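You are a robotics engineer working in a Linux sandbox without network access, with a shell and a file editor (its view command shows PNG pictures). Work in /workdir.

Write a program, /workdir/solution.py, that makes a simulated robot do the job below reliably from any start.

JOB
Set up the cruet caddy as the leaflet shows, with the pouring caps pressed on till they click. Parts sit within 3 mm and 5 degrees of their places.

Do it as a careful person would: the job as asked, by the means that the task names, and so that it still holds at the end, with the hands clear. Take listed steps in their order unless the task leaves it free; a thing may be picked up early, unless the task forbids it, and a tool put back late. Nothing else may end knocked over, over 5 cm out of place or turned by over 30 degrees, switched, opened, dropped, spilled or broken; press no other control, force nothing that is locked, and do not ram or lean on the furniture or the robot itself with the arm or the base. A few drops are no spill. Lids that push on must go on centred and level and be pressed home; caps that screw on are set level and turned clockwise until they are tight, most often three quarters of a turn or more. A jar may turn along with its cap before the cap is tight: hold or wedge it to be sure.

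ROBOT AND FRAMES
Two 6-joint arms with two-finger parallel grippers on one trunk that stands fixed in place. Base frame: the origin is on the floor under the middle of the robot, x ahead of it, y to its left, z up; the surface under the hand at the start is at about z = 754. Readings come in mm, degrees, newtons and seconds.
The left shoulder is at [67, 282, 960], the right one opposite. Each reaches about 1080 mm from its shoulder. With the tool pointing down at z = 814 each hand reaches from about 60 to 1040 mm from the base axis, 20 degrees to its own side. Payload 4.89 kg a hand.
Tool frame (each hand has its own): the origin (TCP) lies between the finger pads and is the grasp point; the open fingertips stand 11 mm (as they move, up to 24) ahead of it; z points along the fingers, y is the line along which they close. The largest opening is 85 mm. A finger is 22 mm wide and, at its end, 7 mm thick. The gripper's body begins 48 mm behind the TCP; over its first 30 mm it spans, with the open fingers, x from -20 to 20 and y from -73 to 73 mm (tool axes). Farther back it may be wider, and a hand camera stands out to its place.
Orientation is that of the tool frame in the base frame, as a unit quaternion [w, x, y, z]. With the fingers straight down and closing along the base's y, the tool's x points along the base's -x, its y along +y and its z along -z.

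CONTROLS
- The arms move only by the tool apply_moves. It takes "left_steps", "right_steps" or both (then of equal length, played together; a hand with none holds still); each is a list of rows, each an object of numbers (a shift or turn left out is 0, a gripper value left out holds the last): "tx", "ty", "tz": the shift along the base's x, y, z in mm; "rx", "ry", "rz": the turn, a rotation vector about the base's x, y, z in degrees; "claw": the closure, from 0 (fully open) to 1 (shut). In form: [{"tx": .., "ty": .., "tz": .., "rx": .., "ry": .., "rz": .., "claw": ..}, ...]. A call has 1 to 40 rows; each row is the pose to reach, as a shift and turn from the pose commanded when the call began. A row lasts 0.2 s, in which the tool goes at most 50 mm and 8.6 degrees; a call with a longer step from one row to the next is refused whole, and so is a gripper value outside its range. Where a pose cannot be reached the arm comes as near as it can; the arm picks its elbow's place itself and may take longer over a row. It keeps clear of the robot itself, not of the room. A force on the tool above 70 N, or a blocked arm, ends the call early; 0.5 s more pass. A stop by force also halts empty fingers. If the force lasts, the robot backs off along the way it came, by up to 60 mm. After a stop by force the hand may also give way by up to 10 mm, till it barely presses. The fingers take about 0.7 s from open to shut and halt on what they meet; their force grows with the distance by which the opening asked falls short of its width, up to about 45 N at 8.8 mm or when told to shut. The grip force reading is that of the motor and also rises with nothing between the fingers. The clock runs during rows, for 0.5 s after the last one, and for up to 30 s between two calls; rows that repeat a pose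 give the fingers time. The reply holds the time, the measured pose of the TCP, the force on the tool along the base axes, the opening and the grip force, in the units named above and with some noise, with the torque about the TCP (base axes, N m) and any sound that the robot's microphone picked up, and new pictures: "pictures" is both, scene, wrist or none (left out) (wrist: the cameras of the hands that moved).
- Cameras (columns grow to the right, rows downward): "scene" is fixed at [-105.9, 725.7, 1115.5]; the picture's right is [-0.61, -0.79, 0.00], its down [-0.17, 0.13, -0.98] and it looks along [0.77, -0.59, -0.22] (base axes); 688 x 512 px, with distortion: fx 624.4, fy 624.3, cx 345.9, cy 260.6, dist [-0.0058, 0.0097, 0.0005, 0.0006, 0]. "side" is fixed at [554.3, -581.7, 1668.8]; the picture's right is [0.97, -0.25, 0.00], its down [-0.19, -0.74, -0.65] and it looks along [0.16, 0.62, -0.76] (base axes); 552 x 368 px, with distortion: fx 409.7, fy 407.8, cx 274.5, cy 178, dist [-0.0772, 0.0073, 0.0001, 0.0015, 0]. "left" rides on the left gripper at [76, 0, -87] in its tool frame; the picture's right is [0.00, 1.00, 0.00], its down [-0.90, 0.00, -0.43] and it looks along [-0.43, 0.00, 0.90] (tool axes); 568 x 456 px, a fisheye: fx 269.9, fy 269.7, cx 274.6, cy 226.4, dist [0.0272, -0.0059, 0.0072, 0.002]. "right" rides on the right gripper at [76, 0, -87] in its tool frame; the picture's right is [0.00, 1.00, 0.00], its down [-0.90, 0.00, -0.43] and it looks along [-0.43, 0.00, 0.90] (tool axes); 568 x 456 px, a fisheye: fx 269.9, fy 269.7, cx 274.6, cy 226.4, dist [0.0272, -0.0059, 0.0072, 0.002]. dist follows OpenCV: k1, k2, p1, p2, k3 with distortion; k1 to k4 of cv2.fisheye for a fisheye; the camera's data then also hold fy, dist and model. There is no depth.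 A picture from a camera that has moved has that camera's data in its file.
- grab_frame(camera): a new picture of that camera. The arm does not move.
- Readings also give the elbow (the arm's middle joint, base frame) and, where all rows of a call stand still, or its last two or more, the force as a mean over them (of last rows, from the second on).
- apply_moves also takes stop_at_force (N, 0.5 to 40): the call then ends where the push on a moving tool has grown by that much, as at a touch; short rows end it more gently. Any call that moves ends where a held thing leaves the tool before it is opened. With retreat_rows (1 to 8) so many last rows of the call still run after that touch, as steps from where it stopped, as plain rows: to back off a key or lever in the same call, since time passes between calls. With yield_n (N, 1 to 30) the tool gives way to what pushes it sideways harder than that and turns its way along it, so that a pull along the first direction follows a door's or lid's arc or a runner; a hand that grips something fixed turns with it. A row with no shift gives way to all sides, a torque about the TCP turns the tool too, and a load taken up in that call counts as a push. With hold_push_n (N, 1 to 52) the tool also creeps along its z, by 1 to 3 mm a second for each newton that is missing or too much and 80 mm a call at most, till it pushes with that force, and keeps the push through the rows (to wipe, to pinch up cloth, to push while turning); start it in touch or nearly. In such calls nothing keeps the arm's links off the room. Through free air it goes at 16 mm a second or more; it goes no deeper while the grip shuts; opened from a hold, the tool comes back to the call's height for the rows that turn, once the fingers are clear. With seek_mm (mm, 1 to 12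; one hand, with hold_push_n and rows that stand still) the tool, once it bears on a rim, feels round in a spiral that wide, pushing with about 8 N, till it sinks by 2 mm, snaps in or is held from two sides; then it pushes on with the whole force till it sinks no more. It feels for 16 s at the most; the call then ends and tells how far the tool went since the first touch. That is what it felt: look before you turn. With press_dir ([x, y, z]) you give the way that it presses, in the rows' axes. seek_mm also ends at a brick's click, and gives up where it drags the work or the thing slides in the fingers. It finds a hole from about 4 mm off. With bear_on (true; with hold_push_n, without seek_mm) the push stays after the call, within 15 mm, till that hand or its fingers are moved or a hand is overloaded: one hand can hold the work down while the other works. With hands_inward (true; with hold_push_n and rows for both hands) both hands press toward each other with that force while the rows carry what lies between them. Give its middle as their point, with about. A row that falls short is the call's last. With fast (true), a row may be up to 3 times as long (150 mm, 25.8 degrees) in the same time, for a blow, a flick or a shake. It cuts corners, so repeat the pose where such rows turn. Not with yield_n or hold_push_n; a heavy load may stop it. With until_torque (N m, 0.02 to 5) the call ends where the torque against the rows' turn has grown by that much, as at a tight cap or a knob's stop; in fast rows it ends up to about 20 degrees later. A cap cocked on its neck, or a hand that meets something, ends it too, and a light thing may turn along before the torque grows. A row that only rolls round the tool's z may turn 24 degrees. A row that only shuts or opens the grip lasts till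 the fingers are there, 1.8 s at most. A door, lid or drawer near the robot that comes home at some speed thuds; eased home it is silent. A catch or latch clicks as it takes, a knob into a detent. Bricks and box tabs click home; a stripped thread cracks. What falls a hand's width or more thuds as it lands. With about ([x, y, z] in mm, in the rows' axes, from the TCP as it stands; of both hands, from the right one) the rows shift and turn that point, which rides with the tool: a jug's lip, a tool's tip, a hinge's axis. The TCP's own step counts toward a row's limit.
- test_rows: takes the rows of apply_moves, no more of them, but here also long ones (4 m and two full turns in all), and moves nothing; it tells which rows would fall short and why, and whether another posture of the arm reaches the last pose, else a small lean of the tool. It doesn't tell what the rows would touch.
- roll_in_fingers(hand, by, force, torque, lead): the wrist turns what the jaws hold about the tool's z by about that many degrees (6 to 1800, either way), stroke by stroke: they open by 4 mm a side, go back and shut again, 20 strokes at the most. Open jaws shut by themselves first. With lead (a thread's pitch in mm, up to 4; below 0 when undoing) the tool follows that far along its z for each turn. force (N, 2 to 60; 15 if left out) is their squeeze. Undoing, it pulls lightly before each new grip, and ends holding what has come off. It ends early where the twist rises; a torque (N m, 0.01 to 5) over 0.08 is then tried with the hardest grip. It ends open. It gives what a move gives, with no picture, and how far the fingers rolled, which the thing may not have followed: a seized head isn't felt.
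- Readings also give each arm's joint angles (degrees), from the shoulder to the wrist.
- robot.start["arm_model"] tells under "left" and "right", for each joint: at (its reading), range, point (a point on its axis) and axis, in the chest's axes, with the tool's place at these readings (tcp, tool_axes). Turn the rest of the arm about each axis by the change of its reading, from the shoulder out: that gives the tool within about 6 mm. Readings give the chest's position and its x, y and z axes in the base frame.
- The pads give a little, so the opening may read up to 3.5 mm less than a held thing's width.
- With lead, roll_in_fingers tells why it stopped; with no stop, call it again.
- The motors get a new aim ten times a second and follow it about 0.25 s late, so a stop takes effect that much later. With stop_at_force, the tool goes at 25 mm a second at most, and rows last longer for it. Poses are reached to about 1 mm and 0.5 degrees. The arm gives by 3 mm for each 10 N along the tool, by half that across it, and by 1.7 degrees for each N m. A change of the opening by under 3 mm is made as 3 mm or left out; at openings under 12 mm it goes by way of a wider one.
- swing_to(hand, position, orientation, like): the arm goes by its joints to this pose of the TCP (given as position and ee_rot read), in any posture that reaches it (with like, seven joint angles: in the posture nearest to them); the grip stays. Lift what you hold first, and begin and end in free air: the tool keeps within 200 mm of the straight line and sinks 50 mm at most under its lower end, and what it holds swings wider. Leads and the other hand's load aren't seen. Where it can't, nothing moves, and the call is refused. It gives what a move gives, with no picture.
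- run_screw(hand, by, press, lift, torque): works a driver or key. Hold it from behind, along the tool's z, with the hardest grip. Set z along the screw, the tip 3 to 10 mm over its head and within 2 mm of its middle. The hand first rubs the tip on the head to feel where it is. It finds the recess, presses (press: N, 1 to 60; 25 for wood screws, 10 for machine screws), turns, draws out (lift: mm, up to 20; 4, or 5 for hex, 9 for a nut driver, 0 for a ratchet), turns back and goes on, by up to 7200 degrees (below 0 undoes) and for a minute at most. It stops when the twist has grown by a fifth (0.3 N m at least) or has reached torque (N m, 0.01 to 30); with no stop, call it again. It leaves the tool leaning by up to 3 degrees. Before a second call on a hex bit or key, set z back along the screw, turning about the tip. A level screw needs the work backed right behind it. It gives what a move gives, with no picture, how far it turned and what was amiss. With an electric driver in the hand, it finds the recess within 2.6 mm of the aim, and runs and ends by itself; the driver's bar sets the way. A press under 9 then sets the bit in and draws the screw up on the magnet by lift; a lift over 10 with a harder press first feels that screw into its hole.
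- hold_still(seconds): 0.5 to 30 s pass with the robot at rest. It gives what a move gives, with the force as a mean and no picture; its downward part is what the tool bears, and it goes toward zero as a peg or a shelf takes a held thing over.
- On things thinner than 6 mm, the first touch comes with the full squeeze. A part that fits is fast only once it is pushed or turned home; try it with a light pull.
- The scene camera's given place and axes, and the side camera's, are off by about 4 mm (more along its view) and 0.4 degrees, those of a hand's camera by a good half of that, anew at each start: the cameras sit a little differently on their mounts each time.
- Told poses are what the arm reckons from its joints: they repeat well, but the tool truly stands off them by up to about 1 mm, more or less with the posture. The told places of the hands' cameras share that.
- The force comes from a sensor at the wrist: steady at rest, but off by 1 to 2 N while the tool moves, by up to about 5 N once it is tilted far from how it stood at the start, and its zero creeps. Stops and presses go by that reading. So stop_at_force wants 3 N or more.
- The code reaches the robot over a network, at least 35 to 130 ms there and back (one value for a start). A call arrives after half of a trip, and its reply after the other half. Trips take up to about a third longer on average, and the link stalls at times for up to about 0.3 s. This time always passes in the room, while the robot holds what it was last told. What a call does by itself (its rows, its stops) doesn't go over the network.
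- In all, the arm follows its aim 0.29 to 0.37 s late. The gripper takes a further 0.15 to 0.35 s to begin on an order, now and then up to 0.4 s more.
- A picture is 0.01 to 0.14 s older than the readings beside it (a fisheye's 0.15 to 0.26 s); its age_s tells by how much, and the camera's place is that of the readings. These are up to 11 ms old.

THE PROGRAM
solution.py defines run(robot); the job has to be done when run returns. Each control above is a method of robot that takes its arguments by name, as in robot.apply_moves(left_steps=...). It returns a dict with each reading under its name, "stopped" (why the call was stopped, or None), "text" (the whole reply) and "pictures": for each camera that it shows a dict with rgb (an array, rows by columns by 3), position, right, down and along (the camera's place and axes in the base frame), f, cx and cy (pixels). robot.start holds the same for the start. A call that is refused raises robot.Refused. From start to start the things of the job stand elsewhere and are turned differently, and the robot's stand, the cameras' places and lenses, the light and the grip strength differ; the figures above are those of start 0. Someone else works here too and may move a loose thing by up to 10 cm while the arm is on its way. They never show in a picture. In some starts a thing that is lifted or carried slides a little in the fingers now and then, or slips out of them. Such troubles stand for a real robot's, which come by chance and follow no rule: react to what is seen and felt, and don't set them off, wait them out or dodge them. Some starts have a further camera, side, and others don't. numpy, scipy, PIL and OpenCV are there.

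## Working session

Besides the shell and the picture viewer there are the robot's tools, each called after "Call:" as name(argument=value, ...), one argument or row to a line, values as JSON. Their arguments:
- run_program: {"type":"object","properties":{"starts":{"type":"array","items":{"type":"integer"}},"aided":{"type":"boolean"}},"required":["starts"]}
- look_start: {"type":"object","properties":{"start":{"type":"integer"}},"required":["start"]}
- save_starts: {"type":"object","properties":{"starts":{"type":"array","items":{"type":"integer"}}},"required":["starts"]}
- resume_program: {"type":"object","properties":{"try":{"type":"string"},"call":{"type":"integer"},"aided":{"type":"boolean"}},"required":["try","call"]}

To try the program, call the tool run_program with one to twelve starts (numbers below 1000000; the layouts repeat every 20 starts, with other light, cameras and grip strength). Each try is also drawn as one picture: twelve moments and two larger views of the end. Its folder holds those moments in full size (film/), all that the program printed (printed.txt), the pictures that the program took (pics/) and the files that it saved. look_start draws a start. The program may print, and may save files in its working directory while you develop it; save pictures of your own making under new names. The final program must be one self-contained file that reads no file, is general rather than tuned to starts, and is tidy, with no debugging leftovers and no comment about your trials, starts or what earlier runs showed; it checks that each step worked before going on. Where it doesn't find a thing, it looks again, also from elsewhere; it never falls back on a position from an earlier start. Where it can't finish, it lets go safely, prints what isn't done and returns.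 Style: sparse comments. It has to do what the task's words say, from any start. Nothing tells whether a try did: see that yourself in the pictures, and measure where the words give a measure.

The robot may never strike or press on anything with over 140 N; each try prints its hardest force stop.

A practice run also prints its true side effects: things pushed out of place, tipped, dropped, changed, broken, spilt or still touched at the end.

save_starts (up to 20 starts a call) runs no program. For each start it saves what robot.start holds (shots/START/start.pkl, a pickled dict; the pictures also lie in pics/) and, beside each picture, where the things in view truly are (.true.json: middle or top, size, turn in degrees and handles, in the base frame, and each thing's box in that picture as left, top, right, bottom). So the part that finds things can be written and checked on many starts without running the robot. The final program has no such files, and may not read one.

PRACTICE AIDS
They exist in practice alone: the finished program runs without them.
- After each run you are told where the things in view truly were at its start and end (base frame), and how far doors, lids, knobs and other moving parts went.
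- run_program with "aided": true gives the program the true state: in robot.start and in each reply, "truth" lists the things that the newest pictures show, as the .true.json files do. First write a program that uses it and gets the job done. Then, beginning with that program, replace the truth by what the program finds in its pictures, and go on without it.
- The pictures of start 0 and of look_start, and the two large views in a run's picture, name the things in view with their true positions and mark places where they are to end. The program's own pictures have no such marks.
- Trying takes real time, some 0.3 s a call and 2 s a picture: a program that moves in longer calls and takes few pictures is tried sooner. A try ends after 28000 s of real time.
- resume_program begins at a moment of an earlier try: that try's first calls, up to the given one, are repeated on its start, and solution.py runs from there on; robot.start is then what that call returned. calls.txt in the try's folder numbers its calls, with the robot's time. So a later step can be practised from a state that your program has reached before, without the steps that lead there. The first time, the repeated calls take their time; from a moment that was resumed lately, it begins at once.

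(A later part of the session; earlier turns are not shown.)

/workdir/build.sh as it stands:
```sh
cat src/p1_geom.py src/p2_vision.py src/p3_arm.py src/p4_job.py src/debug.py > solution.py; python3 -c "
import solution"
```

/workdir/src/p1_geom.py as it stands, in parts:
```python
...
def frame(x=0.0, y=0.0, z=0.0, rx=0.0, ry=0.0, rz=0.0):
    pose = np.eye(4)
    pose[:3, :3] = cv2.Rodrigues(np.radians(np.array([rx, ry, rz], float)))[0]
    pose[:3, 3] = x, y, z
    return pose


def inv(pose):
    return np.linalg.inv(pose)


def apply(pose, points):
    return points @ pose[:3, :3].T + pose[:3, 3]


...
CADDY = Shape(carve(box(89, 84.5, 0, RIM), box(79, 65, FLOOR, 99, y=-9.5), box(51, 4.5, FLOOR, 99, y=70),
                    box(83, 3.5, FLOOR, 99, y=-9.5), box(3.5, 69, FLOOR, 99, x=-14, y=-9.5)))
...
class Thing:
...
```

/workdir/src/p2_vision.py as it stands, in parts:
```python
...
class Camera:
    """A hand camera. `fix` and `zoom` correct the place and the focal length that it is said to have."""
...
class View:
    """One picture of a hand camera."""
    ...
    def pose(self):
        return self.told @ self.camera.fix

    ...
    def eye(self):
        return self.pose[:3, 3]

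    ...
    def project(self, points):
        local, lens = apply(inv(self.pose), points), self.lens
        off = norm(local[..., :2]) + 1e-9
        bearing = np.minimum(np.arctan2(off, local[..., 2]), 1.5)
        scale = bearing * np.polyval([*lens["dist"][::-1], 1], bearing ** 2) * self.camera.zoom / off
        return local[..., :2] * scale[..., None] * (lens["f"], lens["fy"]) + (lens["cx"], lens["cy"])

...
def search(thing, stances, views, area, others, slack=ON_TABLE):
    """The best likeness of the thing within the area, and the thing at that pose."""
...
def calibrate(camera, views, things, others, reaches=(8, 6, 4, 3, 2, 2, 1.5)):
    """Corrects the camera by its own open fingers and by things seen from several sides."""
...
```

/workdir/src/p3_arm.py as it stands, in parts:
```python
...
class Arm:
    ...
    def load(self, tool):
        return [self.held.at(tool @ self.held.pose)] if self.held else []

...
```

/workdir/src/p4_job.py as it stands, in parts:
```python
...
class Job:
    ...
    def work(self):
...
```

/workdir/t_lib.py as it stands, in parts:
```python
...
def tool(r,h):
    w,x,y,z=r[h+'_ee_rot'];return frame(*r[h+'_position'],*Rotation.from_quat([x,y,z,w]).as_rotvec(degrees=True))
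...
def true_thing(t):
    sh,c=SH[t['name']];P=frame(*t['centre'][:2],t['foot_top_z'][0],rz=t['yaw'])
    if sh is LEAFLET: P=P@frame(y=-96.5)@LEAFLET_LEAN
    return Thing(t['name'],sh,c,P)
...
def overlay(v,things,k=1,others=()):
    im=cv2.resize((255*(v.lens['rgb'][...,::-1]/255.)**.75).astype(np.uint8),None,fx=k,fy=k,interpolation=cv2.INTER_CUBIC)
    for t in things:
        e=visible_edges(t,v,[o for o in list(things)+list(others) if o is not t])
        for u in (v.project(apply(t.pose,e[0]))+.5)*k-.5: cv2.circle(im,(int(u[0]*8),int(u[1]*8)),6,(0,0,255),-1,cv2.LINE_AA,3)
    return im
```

```bash
cd /workdir && cat > st.py <<'E'
import re,glob,sys,collections,numpy as np
np.set_printoptions(precision=2,suppress=True,linewidth=170)
D=collections.defaultdict(list);L=collections.defaultdict(list)
for f in sorted(glob.glob('runs/007_*/log.txt')):
    for l in open(f):
        if '==' in l: part=l.split('== ')[1].split(' (')[0];k=0
        if '] load' in l:
            v=[float(x) for x in re.findall(r'-?\d+\.\d+',l)]
            if not any(x in f for x in('48','49','54','56')) or k<2: D[part,min(k,2)].append(v[:6])
            k+=1
        if '] lowered' in l: L[part].append(float(l.split()[3]))
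for (p,k),v in D.items():
    if k!=1: print(p,k,np.mean(v,0),np.std(v,0))
for p in L: print(p,L[p])
E
python3 st.py; grep -h -B1 -A1 snap runs/007_*/log.txt | grep press | awk '{printf "%s/%s  ", $3,$6} NR%4==0{print ""}'; sed -n '/== wipes/,/TROUBLE/p' runs/007_start49/log.txt | head -9 | cut -c1-150
```

```text
long divider 0 [-0.18  0.03  0.65  0.06 -0.72  0.01] [0.25 0.11 0.48 0.16 0.39 0.06]
long divider 2 [ 0.26 -0.04  1.02 -0.04  0.09  0.08] [0.29 0.13 1.66 0.17 1.05 0.17]
short divider 0 [-0.11  0.05  0.23 -0.04 -0.89  0.03] [0.45 0.08 0.8  0.15 0.62 0.05]
short divider 2 [-0.06 -0.01  2.61  0.07 -0.92  0.02] [0.87 0.09 1.57 0.17 1.8  0.16]
number sign 0 [-0.29  0.03  0.48 -0.   -0.33 -0.01] [0.37 0.11 0.85 0.08 0.32 0.11]
number sign 2 [-0.56 -0.01  1.63  0.03  0.16  0.13] [0.73 0.13 2.21 0.16 0.66 0.07]
vinegar cruet 0 [ 0.62 -0.07 -1.19  0.09 -0.19 -0.  ] [0.18 0.35 0.35 0.12 0.22 0.01]
vinegar cruet 2 [ 0.69 -0.19 -1.46  0.09 -0.21 -0.01] [0.17 0.27 0.28 0.09 0.13 0.01]
soy cruet 0 [ 0.26 -0.01 -1.68 -0.08 -0.59 -0.  ] [0.34 0.29 0.69 0.25 0.54 0.  ]
soy cruet 2 [ 0.57 -0.09 -2.31 -0.05 -0.22 -0.  ] [0.31 0.21 0.29 0.24 0.19 0.  ]
blue cap 0 [ 0.01  0.03 -1.09  0.08  2.93 -0.  ] [0.27 0.1  0.66 0.13 1.98 0.01]
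blue cap 2 [ 0.02  0.02 -1.36  0.09  4.47 -0.01] [0.24 0.11 0.75 0.15 1.81 0.01]
red cap 0 [-0.27  0.   -0.7   0.    2.91  0.  ] [0.32 0.11 0.87 0.11 2.8  0.01]
red cap 2 [ 0.25  0.08 -1.39  0.05  3.15 -0.  ] [0.28 0.09 0.79 0.13 2.66 0.01]
chilli pot 0 [-0.67 -0.01 -0.12  0.03  0.14 -0.05] [0.75 0.12 1.68 0.64 0.63 0.34]
chilli pot 2 [ 0.03 -0.17 -1.52  0.47 -0.11 -0.12] [0.35 0.3  1.   0.89 0.45 0.52]
wipes carton 0 [-0.31 -0.01  0.12  0.02 -0.32  0.09] [0.32 0.04 0.72 0.12 0.48 0.15]
wipes carton 2 [-0.26  0.03  0.4  -0.05 -0.25 -0.05] [0.47 0.05 0.22 0.12 0.18 0.25]
pot lid 0 [-0.41  0.05 -0.36  0.06  0.47 -0.05] [0.62 0.23 0.28 0.25 0.76 0.21]
pot lid 2 [-0.09 -0.12 -0.17 -0.06  0.11  0.11] [0.82 0.23 0.87 0.21 1.71 0.34]
long divider [-2.7, -1.3, -0.9, -1.8, 36.2, -0.9, -2.0, 4.6, -2.3, -2.2]
short divider [-0.6, -0.4, -1.4, -1.2, 41.1, -0.6, -1.2, 33.9, -1.5, -0.3]
number sign [-0.4, 0.1, -1.0, 35.8, 38.7, 0.1, 0.1, -0.6, -0.3, -0.6]
vinegar cruet [0.5, -0.2, 0.5, -0.1, 0.5, -1.3, 0.1, -0.2, 0.4, -0.1]
soy cruet [-1.5, -1.4, -2.0, 2.2, 19.5, -1.6, -1.9, 23.0, -1.2, -1.8]
blue cap [-1.0, 2.1, -0.6, -0.2, -1.1, 0.0, -0.8, 0.3, -0.2, -0.1]
red cap [-0.5, 0.4, 8.3, -0.8, 0.7, -1.2, 0.9, -3.4, 0.1, -1.2]
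chilli pot [-2.4, -2.6, -1.9, 0.2, 2.5, -2.0, -1.2, 3.7, -1.7, -1.5]
wipes carton [-0.3, -0.4, 0.6, 0.2, -0.7, 1.9, 22.6, -0.7, 0.5]
pot lid [-0.4, -0.9, 4.6, -2.7, 5.8, -0.7, 4.7, -1.3, 4.6, -1.0]
-7.40/22.16)  -8.70/25.40)  -8.10/17.56)  -9.10/19.96)  
-10.10/11.92)  -11.20/15.02)  -9.30/11.76)  -10.10/13.04)  
-8.30/16.15)  -9.50/19.42)  -16.80/24.87)  -17.30/28.68)  
-8.90/17.37)  -8.10/21.58)  -8.90/18.88)  -8.80/23.17)  
-8.30/19.90)  -9.30/22.12)  -9.40/15.16)  -10.50/17.46)  
-8.20/10.76)  -9.20/12.82)  -8.00/17.28)  -9.10/19.61)  
-8.00/18.93)  -8.90/21.22)  -9.60/23.96)  -8.70/22.82)  
-9.90/25.90)  -2.70/10.93)  -3.80/14.10)  -8.00/10.43)  
-9.10/12.27)  -9.20/17.05)  -10.30/19.47)  -8.80/22.53)  
-9.70/25.99)  -8.20/8.64)  -9.10/11.19)  [208] == wipes carton (31.05 right)
[210] seen <818.29 -328.86 741.22 | -0.02 -0.01 58.44> 0.98
[212] seen <818.49 -328.90 741.49 | -0.13 -0.10 58.48> 0.98
[215]   * {'stopped': 'stopped in row 4 (right hand): the held thing left the tool; the commanded '}
[215] grip 78.00 (-0.39 0.21 1.07) 0.00
[216] off <0.08 -0.23 -0.13 | 0.10 -0.40 0.02>
[216] load <-0.89 -0.03 1.22 | 0.06 -0.85 -0.09> (162.97 0.70 0.90) (161.92 0.79 0.91) 78.30 (0.01 0.49 -1.25)
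[218] load <-1.73 -0.09 0.59 | 0.01 0.07 -0.11> (162.97 0.17 0.54) (162.20 0.40 0.59) 78.30 (-0.17 0.32 -1.25)
[220] load <-0.48 -0.38 -0.27 | -0.35 -3.94 0.41> (162.97 0.24 0.14) (158.34 0.34 0.14) 78.30 (-0.12 0.41 -0.85)
```

```bash
cd /workdir && for d in runs/007_*; do sed -n '/== wipes/,/== pot/p' $d/log.txt | grep " grip \|stopped'.*left the" | tr '\n' ' ' | cut -c1-400; echo; done; python3 -c "
import pickle,cv2,numpy as np
s,rec=pickle.load(open('runs/007_start49/rec.pkl','rb'))
for i in range(211,218):
    n,k,r=rec[i]
    print(i+1,k['right_steps'][-1].get('claw'),r['right_position'],r['right_grip_width'],r['right_gripper_force'],[ (t['centre'],t['size'],t['yaw']) for t in r.get('truth') or [] if 'carton' in t['name']])
im=np.hstack([cv2.imdecode(rec[i][2]['pictures']['right']['rgb'],1)[...,::-1] for i in (211,215)])
cv2.imwrite('v/a.png',im)
"
```

```text
[217] grip 79.20 (1.18 1.19 1.86) 4.40 

[239] grip 79.20 (-0.58 -0.16 0.75) 5.90 

[216] grip 79.40 (-0.32 0.63 1.14) 3.90 

[248] grip 79.20 (-0.31 -0.20 0.26) 4.60 

[215]   * {'stopped': 'stopped in row 4 (right hand): the held thing left the tool; the commanded '} [215] grip 78.00 (-0.39 0.21 1.07) 0.00 [248] grip 78.30 (0.03 0.34 -0.55) 0.10 [281] grip 78.30 (-0.23 0.54 -0.53) 0.10 

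[212] grip 79.20 (0.22 0.19 0.87) 7.70 

[219] grip 79.60 (0.06 0.24 0.36) 4.60 

[213] grip 79.60 (0.34 0.59 2.02) 4.00 

[214] grip 79.20 (0.02 0.71 0.06) 7.10 

[214] grip 79.20 (-0.34 0.28 1.46) 9.50 

212 None [818.3, -328.7, 839.1] 85.3 0.1 [([818.0, -329.0, 780.0], [80.0, 50.0, 75.0], 58.0)]
213 0.0 [818.3, -328.7, 839.1] 85.3 0.0 [([818.0, -329.0, 780.0], [80.0, 50.0, 75.0], 58.0)]
214 None [818.4, -328.5, 816.8] 85.3 0.0 [([818.0, -329.0, 780.0], [80.0, 50.0, 75.0], 58.0)]
215 0.08823529411764708 [818.3, -328.4, 816.4] 78.0 0.0 [([818.0, -329.0, 780.0], [80.0, 50.0, 75.0], 58.0)]
216 None [818.3, -328.5, 816.3] 78.3 0.1 [([818.0, -329.0, 780.0], [80.0, 50.0, 75.0], 58.0)]
217 None [818.5, -328.5, 846.9] 78.3 0.1 [([818.0, -329.0, 780.0], [80.0, 50.0, 75.0], 58.0)]
218 None [818.5, -328.5, 846.8] 78.3 0.0 [([818.0, -329.0, 780.0], [80.0, 50.0, 75.0], 58.0)]
```

View /workdir/v/a.png

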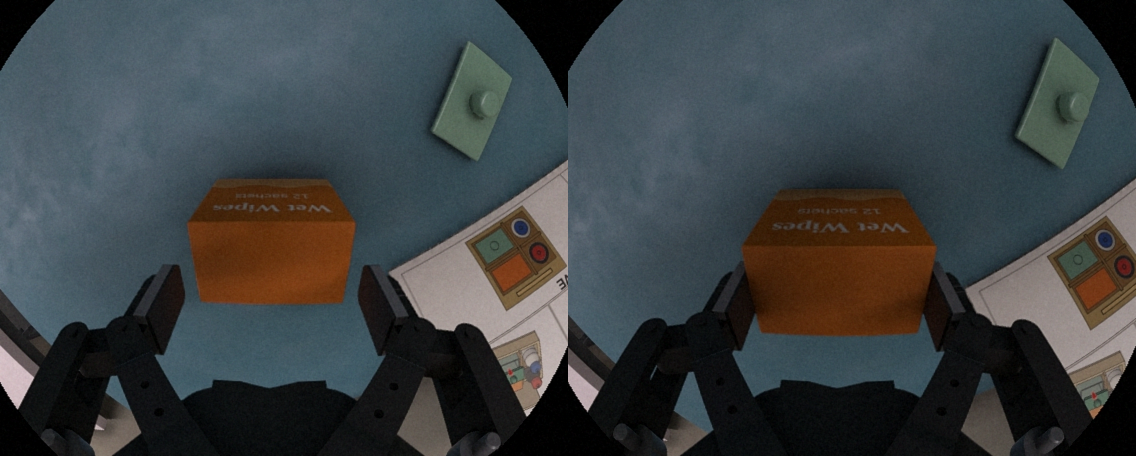

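```bash
cd /workdir && for d in runs/007_*; do echo -n "$d: "; grep " grip " $d/log.txt | awk '{printf "%s/%s ", $3,$7}'; echo; done; python3 -c "
import pickle,cv2,numpy as np
s,rec=pickle.load(open('runs/007_start49/rec.pkl','rb'))
print(rec[214][2]['text'][-420:])
im=np.hstack([cv2.resize(cv2.imdecode(rec[i][2]['pictures']['right']['rgb'],1)[150:370,140:410,::-1],None,fx=2,fy=2,interpolation=cv2.INTER_CUBIC) for i in (215,248)])
s,rec=pickle.load(open('runs/007_start59/rec.pkl','rb'))
h=list(rec[214][2]['pictures'])[0]
im=np.hstack([im,cv2.resize(cv2.imdecode(rec[214][2]['pictures'][h]['rgb'],1)[150:370,140:410,::-1],None,fx=2,fy=2,interpolation=cv2.INTER_CUBIC)])
cv2.imwrite('v/a.png',im)
s,rec=pickle.load(open('runs/007_start48/rec.pkl','rb'))
for i in range(42,47):
    n,k,r=rec[i]
    print(i+1,r['time'],r['left_position'],r['left_grip_width'],r['left_gripper_force'])
"
```

```text
runs/007_start41: 6.00/41.40 6.00/41.60 8.00/42.50 46.80/33.20 47.60/42.20 34.40/39.00 34.40/38.50 4.00/39.10 79.20/4.40 19.60/32.30 
runs/007_start43: 6.00/32.30 6.00/32.30 8.00/33.40 48.80/30.90 48.80/29.80 34.40/31.60 34.00/30.80 4.00/30.50 79.20/5.90 20.00/25.80 
runs/007_start44: 6.10/35.40 6.10/35.20 8.00/37.00 48.30/31.20 48.30/31.10 33.40/31.30 34.60/33.60 4.20/33.70 79.40/3.90 20.10/29.10 
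runs/007_start48: 5.90/33.40 5.90/33.30 5.90/33.30 8.10/34.20 46.80/30.60 47.30/34.40 34.40/31.20 34.40/31.70 3.90/31.20 79.20/4.60 19.60/25.40 
runs/007_start49: 6.10/40.00 6.10/40.50 8.10/41.90 46.70/40.70 46.70/41.80 34.50/38.60 34.50/37.60 4.10/38.50 78.00/0.00 78.30/0.10 78.30/0.10 19.70/32.00 
runs/007_start53: 5.90/31.20 5.90/31.10 7.90/32.80 48.80/28.50 48.80/28.60 34.00/29.70 34.40/30.20 4.00/30.10 79.20/7.70 20.00/25.80 
runs/007_start54: 6.00/39.20 6.00/39.30 7.90/40.90 48.80/35.70 48.80/35.60 34.40/37.80 34.40/37.40 4.00/37.20 79.60/4.60 19.90/32.30 
runs/007_start56: 6.00/41.40 6.00/41.70 8.10/42.80 47.30/33.70 47.30/34.00 33.50/35.80 33.50/35.80 3.90/39.70 79.60/4.00 19.50/33.70 
runs/007_start58: 6.10/42.30 6.10/42.60 7.90/43.60 47.20/34.60 47.20/34.60 33.80/37.70 33.50/36.80 4.00/40.60 79.20/7.10 20.20/34.60 
runs/007_start59: 6.10/39.40 6.10/39.00 8.00/41.20 48.10/40.80 48.50/34.40 33.60/34.40 34.40/37.90 4.00/37.20 79.20/9.50 19.60/40.20 
0.01]
right_grip_width: 78.0
right_gripper_force: 0.0
right_joint angles: [-3.3, 47.0, 0.0, 72.3, 119.0, 89.8, 28.2]
right_elbow: [369.8, -431.0, 1250.0]
right joints allow a turn about the tool's z of: [140.0, -200.0]
chest position: [0.1, 0.2, 959.9]
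chest axes: [[1.0, 0.0, 0.0], [0.0, 1.0, 0.0], [0.0, 0.0, 1.0]]
stopped in row 4 (right hand): the held thing left the tool; the commanded pose is now the measured one
43 105.4 [670.9, 298.2, 846.3] 5.9 32.8
44 106.4 [670.9, 298.2, 846.1] 5.9 33.2
45 108.6 [666.6, 286.1, 929.9] 0.0 27.8
46 109.5 [666.5, 286.2, 929.9] 0.0 28.2
47 111.5 [666.5, 286.2, 929.9] 19.9 0.0
```

View /workdir/v/a.png

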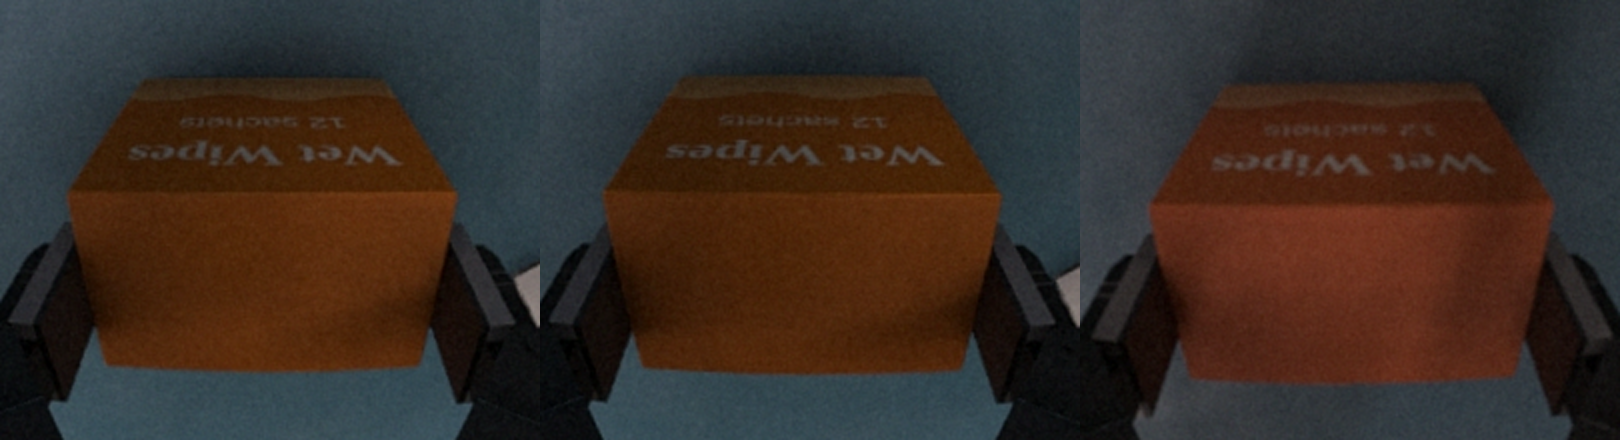

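```bash
cd /workdir && cat > solution.py <<'E'
def run(robot):
    def g(seq):
        r=robot.apply_moves(right_steps=[dict(claw=1-w/85) for w in seq])
        print(seq[-1],r['right_grip_width'],r['right_gripper_force'],(r['stopped'] or '')[30:60])
    for seq in ([82]*3,[79]*4,[85]*3,[81]*3,[78]*4,[85]*3,[80.5]*3,[77.5]*4,[85]*3,[79.5]*3,[76.5]*4,[85]*3,[79]*4,[85]*3,[77.5]*4,[74.5]*4,[85]*3,[77.5]*4,[70]*4,[85]*3,[77.5]*4):
        g(seq)
E
```

```text
(no output)
```

Call:
resume_program(
  try="007_start49",
  call=214,
  aided=true,
)

```text
start 49: the program ran to its end; ended at 477 s after 21 calls; force stops 0; side effects: none; picture: runs/008_start49/film.png
truly, at the start (base frame, mm): cruet caddy middle [729.0, 64.0, 766.0], turned -33.0 degrees; long divider middle [669.0, 313.0, 777.0], turned -87.0 degrees; short divider middle [586.0, 308.0, 777.0], turned -87.0 degrees; number sign middle [806.0, 326.0, 821.0], turned -73.0 degrees; soy cruet middle [607.0, -287.0, 793.0], turned 89.0 degrees; vinegar cruet middle [619.0, -465.0, 793.0], turned -40.0 degrees; chilli pot middle [544.0, -140.0, 773.0], turned -95.0 degrees; chilli pot lid middle [816.0, -152.0, 757.0], turned 128.0 degrees; wipes carton middle [818.0, -329.0, 780.0], turned 58.0 degrees; pouring cap middle [682.0, -163.0, 756.0], turned 151.0 degrees; pouring cap middle [489.0, 51.0, 756.0], turned 43.0 degrees; divider rest middle [627.0, 311.0, 754.0], turned -87.0 degrees; sign rest middle [806.0, 326.0, 754.0], turned -73.0 degrees
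truly, at the end (base frame, mm): cruet caddy middle [730.0, 64.0, 766.0], turned -33.0 degrees; long divider middle [720.0, 55.0, 796.0], turned -33.0 degrees; short divider middle [709.0, 63.0, 799.0], turned 59.0 degrees; number sign middle [827.0, 193.0, 751.0], turned -35.0 degrees; soy cruet middle [699.0, 114.0, 801.0], turned 165.0 degrees; vinegar cruet middle [661.0, 50.0, 801.0], turned 8.0 degrees; chilli pot middle [733.0, 6.0, 781.0], turned -33.0 degrees; chilli pot lid middle [816.0, -152.0, 757.0], turned 128.0 degrees; wipes carton middle [818.0, -329.0, 780.0], turned 58.0 degrees; pouring cap middle [699.0, 114.0, 854.0], turned 179.0 degrees; pouring cap middle [661.0, 50.0, 854.0], turned 42.0 degrees; leaflet middle [1016.0, -62.0, 875.0], turned -91.0 degrees; divider rest middle [627.0, 311.0, 754.0], turned -87.0 degrees
82 82.4 0.0 
79 79.5 1.5 
85 85.3 0.0 
81 81.2 0.0 
78 79.5 4.1 
85 85.3 0.0 
80.5 81.2 0.1 
77.5 76.0 0.0  the held thing left the tool;
85 85.3 0.0 
79.5 79.2 0.1 
76.5 77.7 4.0 
85 85.3 0.0 
79 79.2 0.0 
85 85.3 0.1 
77.5 78.3 0.0 
74.5 76.8 11.9 
85 85.3 0.1 
77.5 77.7 1.1 
70 74.8 23.2 
85 85.3 0.0 
77.5 78.3 0.1
```

```bash
cd /workdir && cat > solution.py <<'E'
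def run(robot):
    def g(seq):
        r=robot.apply_moves(right_steps=[dict(claw=1-w/85) for w in seq])
        if seq[-1]<85: print(seq[-1],r['right_grip_width'],r['right_gripper_force'],(r['stopped'] or '')[30:60],end='; ')
    for w in (79.6,79.3,79,78.7,78.4,78.1,77.8,78.4,77.5,78.4,77.2,77,76.5,76,77,0,77,74,72,70):
        g([w]*8);g([85]*3)
E
```

```text
(no output)
```

Call:
resume_program(
  try="007_start49",
  call=214,
)

```text
start 49: the program ran to its end; ended at 529 s after 40 calls; force stops 0; side effects: cd wipes broken; picture: runs/009_start49/film.png
truly, at the start (base frame, mm): cruet caddy middle [729.0, 64.0, 766.0], turned -33.0 degrees; long divider middle [669.0, 313.0, 777.0], turned -87.0 degrees; short divider middle [586.0, 308.0, 777.0], turned -87.0 degrees; number sign middle [806.0, 326.0, 821.0], turned -73.0 degrees; soy cruet middle [607.0, -287.0, 793.0], turned 89.0 degrees; vinegar cruet middle [619.0, -465.0, 793.0], turned -40.0 degrees; chilli pot middle [544.0, -140.0, 773.0], turned -95.0 degrees; chilli pot lid middle [816.0, -152.0, 757.0], turned 128.0 degrees; wipes carton middle [818.0, -329.0, 780.0], turned 58.0 degrees; pouring cap middle [682.0, -163.0, 756.0], turned 151.0 degrees; pouring cap middle [489.0, 51.0, 756.0], turned 43.0 degrees; divider rest middle [627.0, 311.0, 754.0], turned -87.0 degrees; sign rest middle [806.0, 326.0, 754.0], turned -73.0 degrees
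truly, at the end (base frame, mm): cruet caddy middle [730.0, 64.0, 766.0], turned -33.0 degrees; long divider middle [720.0, 55.0, 796.0], turned -33.0 degrees; short divider middle [709.0, 63.0, 799.0], turned 59.0 degrees; number sign middle [827.0, 193.0, 751.0], turned -35.0 degrees; soy cruet middle [699.0, 114.0, 801.0], turned 165.0 degrees; vinegar cruet middle [661.0, 50.0, 801.0], turned 8.0 degrees; chilli pot middle [733.0, 6.0, 781.0], turned -33.0 degrees; chilli pot lid middle [816.0, -152.0, 757.0], turned 128.0 degrees; wipes carton middle [818.0, -328.0, 780.0], turned 59.0 degrees; pouring cap middle [699.0, 114.0, 854.0], turned 179.0 degrees; pouring cap middle [661.0, 50.0, 854.0], turned 42.0 degrees; leaflet middle [1016.0, -62.0, 875.0], turned -91.0 degrees; divider rest middle [627.0, 311.0, 754.0], turned -87.0 degrees
79.6 80.3 0.0 ; 79.3 79.5 1.7 ; 79 79.5 1.4 ; 78.7 79.5 1.4 ; 78.4 79.5 3.6 ; 78.1 79.5 4.3 ; 77.8 79.2 4.9 ; 78.4 79.5 1.8 ; 77.5 79.2 6.3 ; 78.4 79.5 2.7 ; 77.2 79.2 6.7 ; 77 79.2 7.1 ; 76.5 78.9 9.2 ; 76 78.9 11.7 ; 77 79.2 6.6 ; 0 71.6 36.6 ; 77 77.1 0.1 ; 74 74.5 0.0 ; 72 72.8 2.2 ; 70 72.5 9.0 ;
```

```bash
cd /workdir && sh build.sh && cat > rp.py <<'E'
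"""Replays a recorded run with its own solution.py and keeps the program's beliefs at each picture."""
import sys,pickle,os,numpy as np,cv2
cv2.setNumThreads(1)
def replay(d):
    if os.path.exists(d+'/state.pkl'): return pickle.load(open(d+'/state.pkl','rb'))
    s,rec=pickle.load(open(d+'/rec.pkl','rb'));G={};exec(open(d+'/solution.py').read(),G)
    nm={id(v):k for k,v in G.items() if isinstance(v,G['Shape'])}
    pack=lambda t:(t.name,nm.get(id(t.shape)),t.colour,t.pose)
    S={}
    class R:
        start=s;Refused=KeyError;i=0
        def apply_moves(self,**k):
            r=dict(rec[R.i][2]);R.i+=1
            if r.get('pictures'):
                r['pictures']={h:dict(p,rgb=cv2.imdecode(p['rgb'],1)) for h,p in r['pictures'].items()}
                S[R.i]=([pack(t) for t in job.things.values()],{a.name:a.held and pack(a.held) for a in job.arms})
            return r
    job=G['Job'](R())
    try: job.work()
    except IndexError: pass
    out=S,{a.name:(a.camera.fix,a.camera.zoom,a.camera.mounts) for a in job.arms},job.table
    pickle.dump(out,open(d+'/state.pkl','wb'));return out
if __name__=='__main__':
    for d in sys.argv[1:]: replay(d)
E
cat >> t_lib.py <<'E'
class Run:
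    def __init__(s,d):
        import rp
        d='runs/'+d if not d.startswith('runs') else d
        s.S,c,s.table=rp.replay(d);s.start,s.rec=pickle.load(open(d+'/rec.pkl','rb'));s.cams={};s.d=d
        for h in c:
            s.cams[h]=Camera();s.cams[h].fix,s.cams[h].zoom,s.cams[h].mounts=c[h]
    def view(s,i):
        r=s.rec[i-1][2];(h,p),=r['pictures'].items()
        v=View(s.cams[h],dict(p,rgb=cv2.imdecode(p['rgb'],1)),tool(r,h),r[h+'_grip_width']);v.h=h;return v
    def things(s,i): return {n:Thing(n,globals()[sh],c,P) for n,sh,c,P in s.S[i][0] if sh}
    def held(s,i,v):
        x=s.S[i][1][v.h]
        return x and Thing(x[0],globals()[x[1]],x[2],v.tool@x[3])
    def truth(s,i,name): return [t for t in s.rec[i-1][2].get('truth') or [] if t['name']==name]
def crop(v,things,centre,k=4,w=400,others=()):
    im=overlay(v,things,k,others);u=((v.project(centre)+.5)*k).astype(int)
    im=cv2.copyMakeBorder(im,w,w,w,w,0);return im[u[1]+w//2:u[1]+w//2+w,u[0]+w//2:u[0]+w//2+w]
E
export OMP_NUM_THREADS=1; (python3 rp.py runs/007_start4* & python3 rp.py runs/007_start5* ; wait); for n in 44 53 54 58 59; do echo $n; sed -n '/== pot lid/,$p' runs/007_start$n/log.txt | grep "load\|host ch\|lowered" | tail -5 | cut -c1-90; done
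```

```text
44
[240] load <-1.32 0.13 -0.22 | 0.02 1.98 0.01> (159.23 0.65 1.00) (158.88 0.86 1.00) 20.10
[240] host chilli pot <0.65 0.11 -0.00 | -0.00 -0.00 -1.18> 0.72
[242] load <-0.25 -0.50 -2.46 | 0.15 2.89 0.04> (159.23 0.66 1.00) (192.00 0.80 1.00) 20.1
[242] host chilli pot <0.24 2.31 -0.02 | 0.00 0.00 0.36> 0.88
[244] lowered True 4.60 (-0.20 2.10 1.30) stopped in row 11 (right hand): the force on the
53
[236] load <-1.08 -0.15 -0.15 | 0.04 1.73 0.27> (156.58 0.58 1.00) (157.31 0.78 1.00) 20.0
[236] host chilli pot <0.43 0.93 -0.01 | -0.00 0.00 0.08> 0.84
[238] load <-0.84 -0.25 -0.14 | 0.04 0.90 0.40> (156.58 0.64 1.00) (156.03 0.77 1.00) 20.0
[238] host chilli pot <-0.80 1.70 -0.01 | 0.00 -0.00 -0.07> 0.74
[240] lowered True -0.70 (0.10 0.30 1.10) stopped in row 19 (right hand): the force on the
54
[243] load <-1.23 -0.04 -0.11 | 0.25 1.01 -0.38> (158.07 0.57 0.89) (158.48 0.78 0.97) 19.
[243] host chilli pot <0.83 1.18 0.00 | 0.00 -0.01 1.36> 0.83
[245] load <-1.11 -0.01 -0.30 | 0.40 1.12 -0.24> (158.07 0.58 0.88) (158.51 0.81 0.97) 19.
[245] host chilli pot <1.91 -0.91 -0.01 | -0.00 0.00 -0.37> 0.61
[247] lowered True 4.70 (0.50 -1.30 0.10) stopped in row 12 (right hand): the force on the
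58
[238] load <-0.29 -0.21 -0.38 | -0.16 0.49 0.43> (118.17 0.74 0.99) (116.48 0.81 1.00) 20.
[238] host chilli pot <-0.57 0.14 -0.01 | 0.00 -0.00 0.45> 0.76
[240] load <1.55 -0.15 -0.28 | -0.02 -1.63 0.07> (118.17 0.67 0.99) (116.25 0.89 0.99) 20.
[240] host chilli pot <1.99 0.95 -0.00 | -0.00 -0.00 -0.22> 0.69
[242] lowered True 4.60 (-0.80 0.50 -0.10) stopped in row 13 (right hand): the force on th
59
[238] load <0.67 -0.22 1.05 | -0.41 -2.47 0.17> (166.17 0.78 0.89) (167.93 0.83 0.92) 19.6
[238] host chilli pot <0.56 -0.15 -0.01 | 0.00 0.00 0.71> 0.41
[240] load <0.58 0.04 0.81 | -0.51 -1.79 0.54> (166.17 0.81 0.89) (168.29 0.84 0.91) 19.60
[240] host chilli pot <1.94 1.61 -0.00 | -0.00 -0.00 -0.62> 0.47
[242] lowered True -1.00 (-0.10 0.40 1.10) stopped in row 17 (right hand): the force on th
```

```bash
cd /workdir && cat > t1.py <<'E'
from t_lib import *
ims=[]
for n,i in((44,242),(54,245),(58,240)):
    R=Run(f'007_start{n}');v=R.view(i);T=R.things(i);h=R.held(i,v)
    pot=true_thing(R.truth(i,'chilli pot')[0]);print(R.truth(i,'chilli pot')[0],T['chilli pot'].pose[:3,3])
    c=apply(pot.pose,np.array([0,0,60.]))
    ims.append(np.vstack([crop(v,[],c,2,480),crop(v,[pot,h],c,2,480,[t for t in T.values() if t.name!='chilli pot'])]))
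cv2.imwrite('v/a.png',np.hstack(ims))
E
python3 t1.py
```

```text
{'name': 'chilli pot', 'centre': [437.0, 59.0, 788.0], 'size': [78.0, 52.0, 60.0], 'yaw': -117.0, 'tilt': 0, 'foot_top_z': [758.0, 818.0]} [437.64  59.35 757.46]
{'name': 'chilli pot', 'centre': [820.0, 21.0, 796.0], 'size': [78.0, 52.0, 60.0], 'yaw': 81.0, 'tilt': 0, 'foot_top_z': [766.0, 826.0]} [820.54  20.84 764.97]
{'name': 'chilli pot', 'centre': [617.0, 103.0, 781.0], 'size': [78.0, 52.0, 60.0], 'yaw': -171.0, 'tilt': 0, 'foot_top_z': [751.0, 811.0]} [617.02 103.71 750.64]
```

View /workdir/v/a.png

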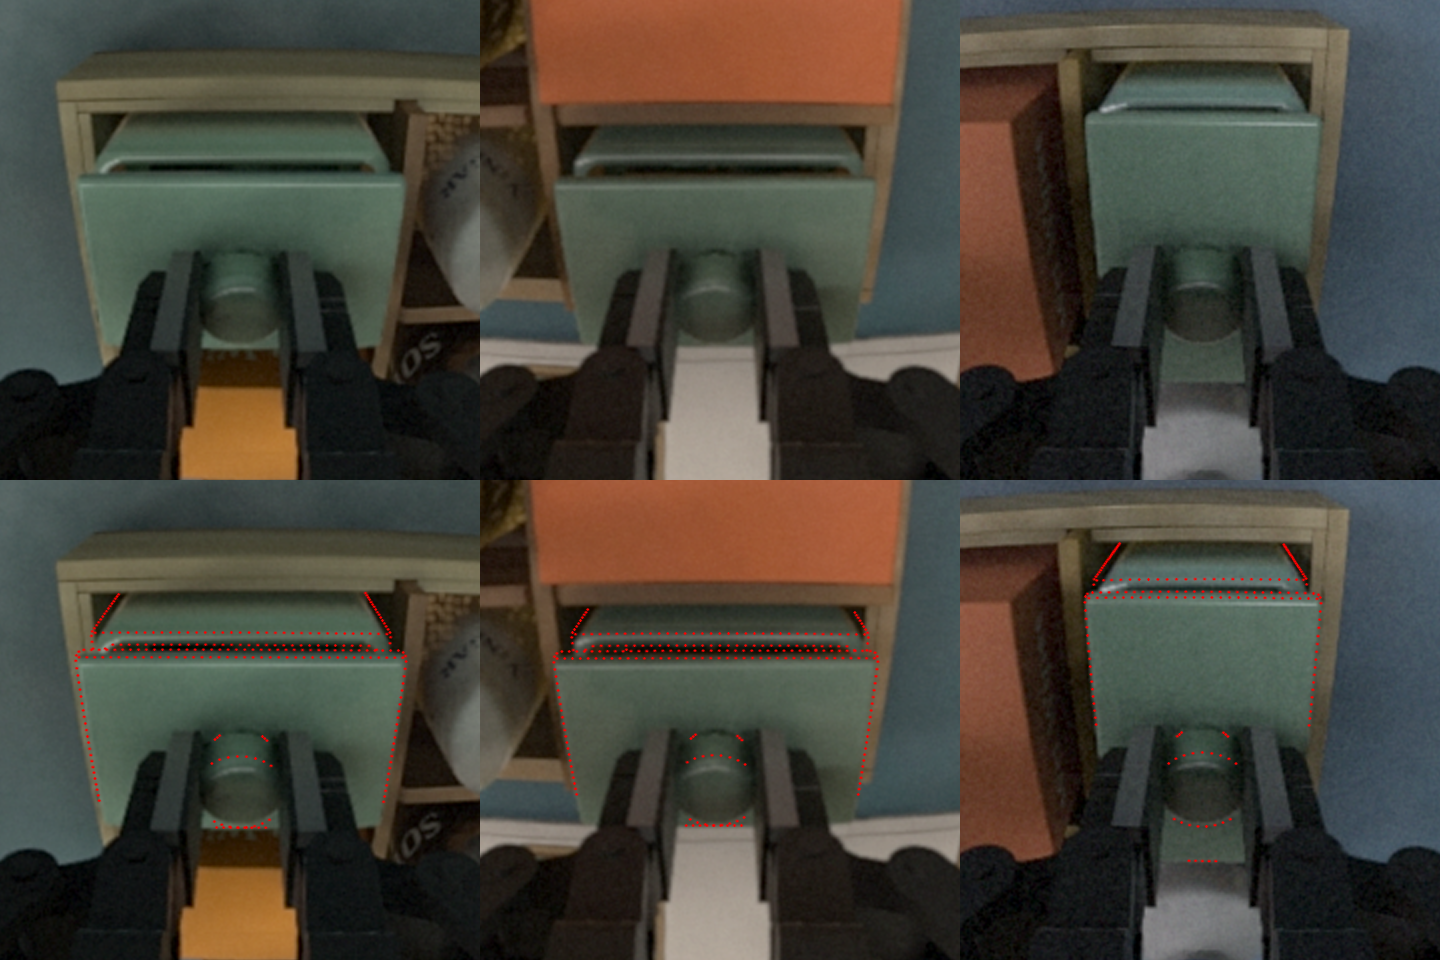

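```bash
cd /workdir && cat > t2.py <<'E'
from t_lib import *
import glob
for d in sorted(glob.glob('runs/007_*')):
    R=Run(d);good={h:(c.fix,c.zoom) for h,c in R.cams.items()}
    V=[R.view(i+1) for i,x in enumerate(R.rec[:34]) if x[2].get('pictures')]
    tr=true_thing([t for x in R.rec[:30] for t in x[2].get('truth') or [] if t['name']=='cruet caddy'][0])
    out=[]
    for mode in (0,1):
        for h,c in R.cams.items():
            c.fix,c.zoom=np.eye(4),1.
            if mode: calibrate(c,[v for v in V[:8] if v.h==h],[],[]);out.append((c.fix-good[h][0])[:3,3].round(1))
        s,c=search(Thing("caddy", CADDY, "wood"),[frame(z=754)],V[:8],((340, 1130), (-600, 620)),[],(20, 20, 20, 0.02, 0.02, 20))
        out+=[round(s,2),(inv(tr.pose)@c.pose)[:3,3].round(1)]
    print(d[-2:],*out)
E
python3 t2.py
```

```text
41 0.85 [-0.2 -2.3  3.5] [ 0.   0.7 -0.2] [ 0.2  0.8 -0.5] 0.92 [ 1.4 -2.7  0.2]
43 0.81 [-1.6 -1.8 -2.1] [ 0.2  0.7 -0.1] [ 0.3  0.6 -0.3] 0.86 [-1.6 -2.2 -0.8]
44 0.81 [-1.9  3.6 -4.5] [-0.2  0.7 -0.3] [ 0.4  0.3 -0.4] 0.89 [ 1.6 -0.   0.7]
48 0.8 [-0.3 -1.  -4.1] [-0.1  0.7  0.1] [ 0.3  0.4 -0.8] 0.9 [ 1.1  0.5 -0.8]
49 0.66 [  0.2 -10.    3.9] [0.4 0.4 0.2] [ 0.6  0.5 -0.3] 0.92 [-0.5 -1.5 -0.8]
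53 0.76 [-0.8  2.3  2.2] [ 0.4  0.2 -0. ] [-0.2  0.7 -0.6] 0.86 [ 0.4  0.1 -0.5]
54 0.73 [-3.5 -2.4 -4.6] [0.3 0.8 0. ] [ 0.3  0.8 -0.7] 0.9 [-1.2  2.  -2. ]
56 0.84 [1.1 2.5 0.5] [ 0.1  0.5 -0.1] [ 0.5  0.6 -0.4] 0.87 [ 0.1  2.7 -0.9]
58 0.66 [ 3.2 -4.9  3.1] [0.4 0.6 0.1] [ 0.5  0.8 -0.8] 0.92 [ 3.  -0.3 -0.5]
59 0.76 [-1.7 -3.6 -0.5] [-0.   0.4 -0. ] [ 0.2  0.3 -0.6] 0.94 [ 1.1 -0.1 -0.1]
```

```bash
cd /workdir && cat > st.py <<'E'
import re,glob,sys,collections,numpy as np
D=collections.defaultdict(list)
for f in sorted(glob.glob('runs/007_*/log.txt')):
    for l in open(f):
        if '==' in l: part=l.split('== ')[1].split(' (')[0];D[part,'cost'].append(float(l.split('(')[1].split()[0]))
        if '] seen' in l: D[part,'seen'].append(float(l.split()[-1]))
        if '] host caddy' in l and '49' not in f: D[part,'caddy'].append(float(l.split()[-1]))
for p in dict.fromkeys(k[0] for k in D): print(p,'seen',sorted(D[p,'seen'])[:5],'caddy',sorted(D[p,'caddy'])[:3],'cost',sorted(D[p,'cost'])[-3:])
E
python3 st.py; cat > t1.py <<'E'
from t_lib import *
ims=[]
for n,i,nm in((48,106,'number sign'),(48,123,'number sign'),(49,53,'long divider')):
    R=Run(f'007_start{n}');v=R.view(i);T=R.things(i)
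    ims.append(overlay(v,[T[nm]] if nm in T else [],1)[:380,30:530])
cv2.imwrite('v/a.png',np.hstack(ims))
E
python3 t1.py
```

```text
long divider seen [0.94, 0.95, 0.96, 0.96, 0.96] caddy [0.87, 0.87, 0.88] cost [8.33, 8.34, 9.71]
short divider seen [0.95, 0.96, 0.97, 0.97, 0.97] caddy [0.83, 0.84, 0.88] cost [19.28, 19.63, 20.17]
number sign seen [0.41, 0.5, 0.84, 0.96, 0.96] caddy [0.91, 0.93, 0.93] cost [8.16, 8.4, 12.48]
vinegar cruet seen [0.86, 0.87, 0.87, 0.87, 0.88] caddy [0.81, 0.82, 0.83] cost [10.95, 11.84, 12.05]
soy cruet seen [0.58, 0.58, 0.59, 0.6, 0.67] caddy [0.83, 0.86, 0.86] cost [13.48, 13.58, 13.71]
blue cap seen [0.69, 0.7, 0.72, 0.73, 0.76] caddy [0.85, 0.86, 0.87] cost [9.27, 10.23, 13.67]
red cap seen [0.77, 0.8, 0.8, 0.81, 0.81] caddy [0.84, 0.84, 0.87] cost [9.07, 10.28, 10.31]
chilli pot seen [0.64, 0.66, 0.72, 0.73, 0.74] caddy [0.76, 0.82, 0.82] cost [17.77, 18.35, 18.73]
wipes carton seen [0.84, 0.88, 0.9, 0.92, 0.93] caddy [0.89, 0.89, 0.89] cost [52.49, 63.04, 67.69]
pot lid seen [0.67, 0.7, 0.72, 0.75, 0.76] caddy [0.74, 0.76, 0.78] cost [8.14, 10.1, 14.69]
```

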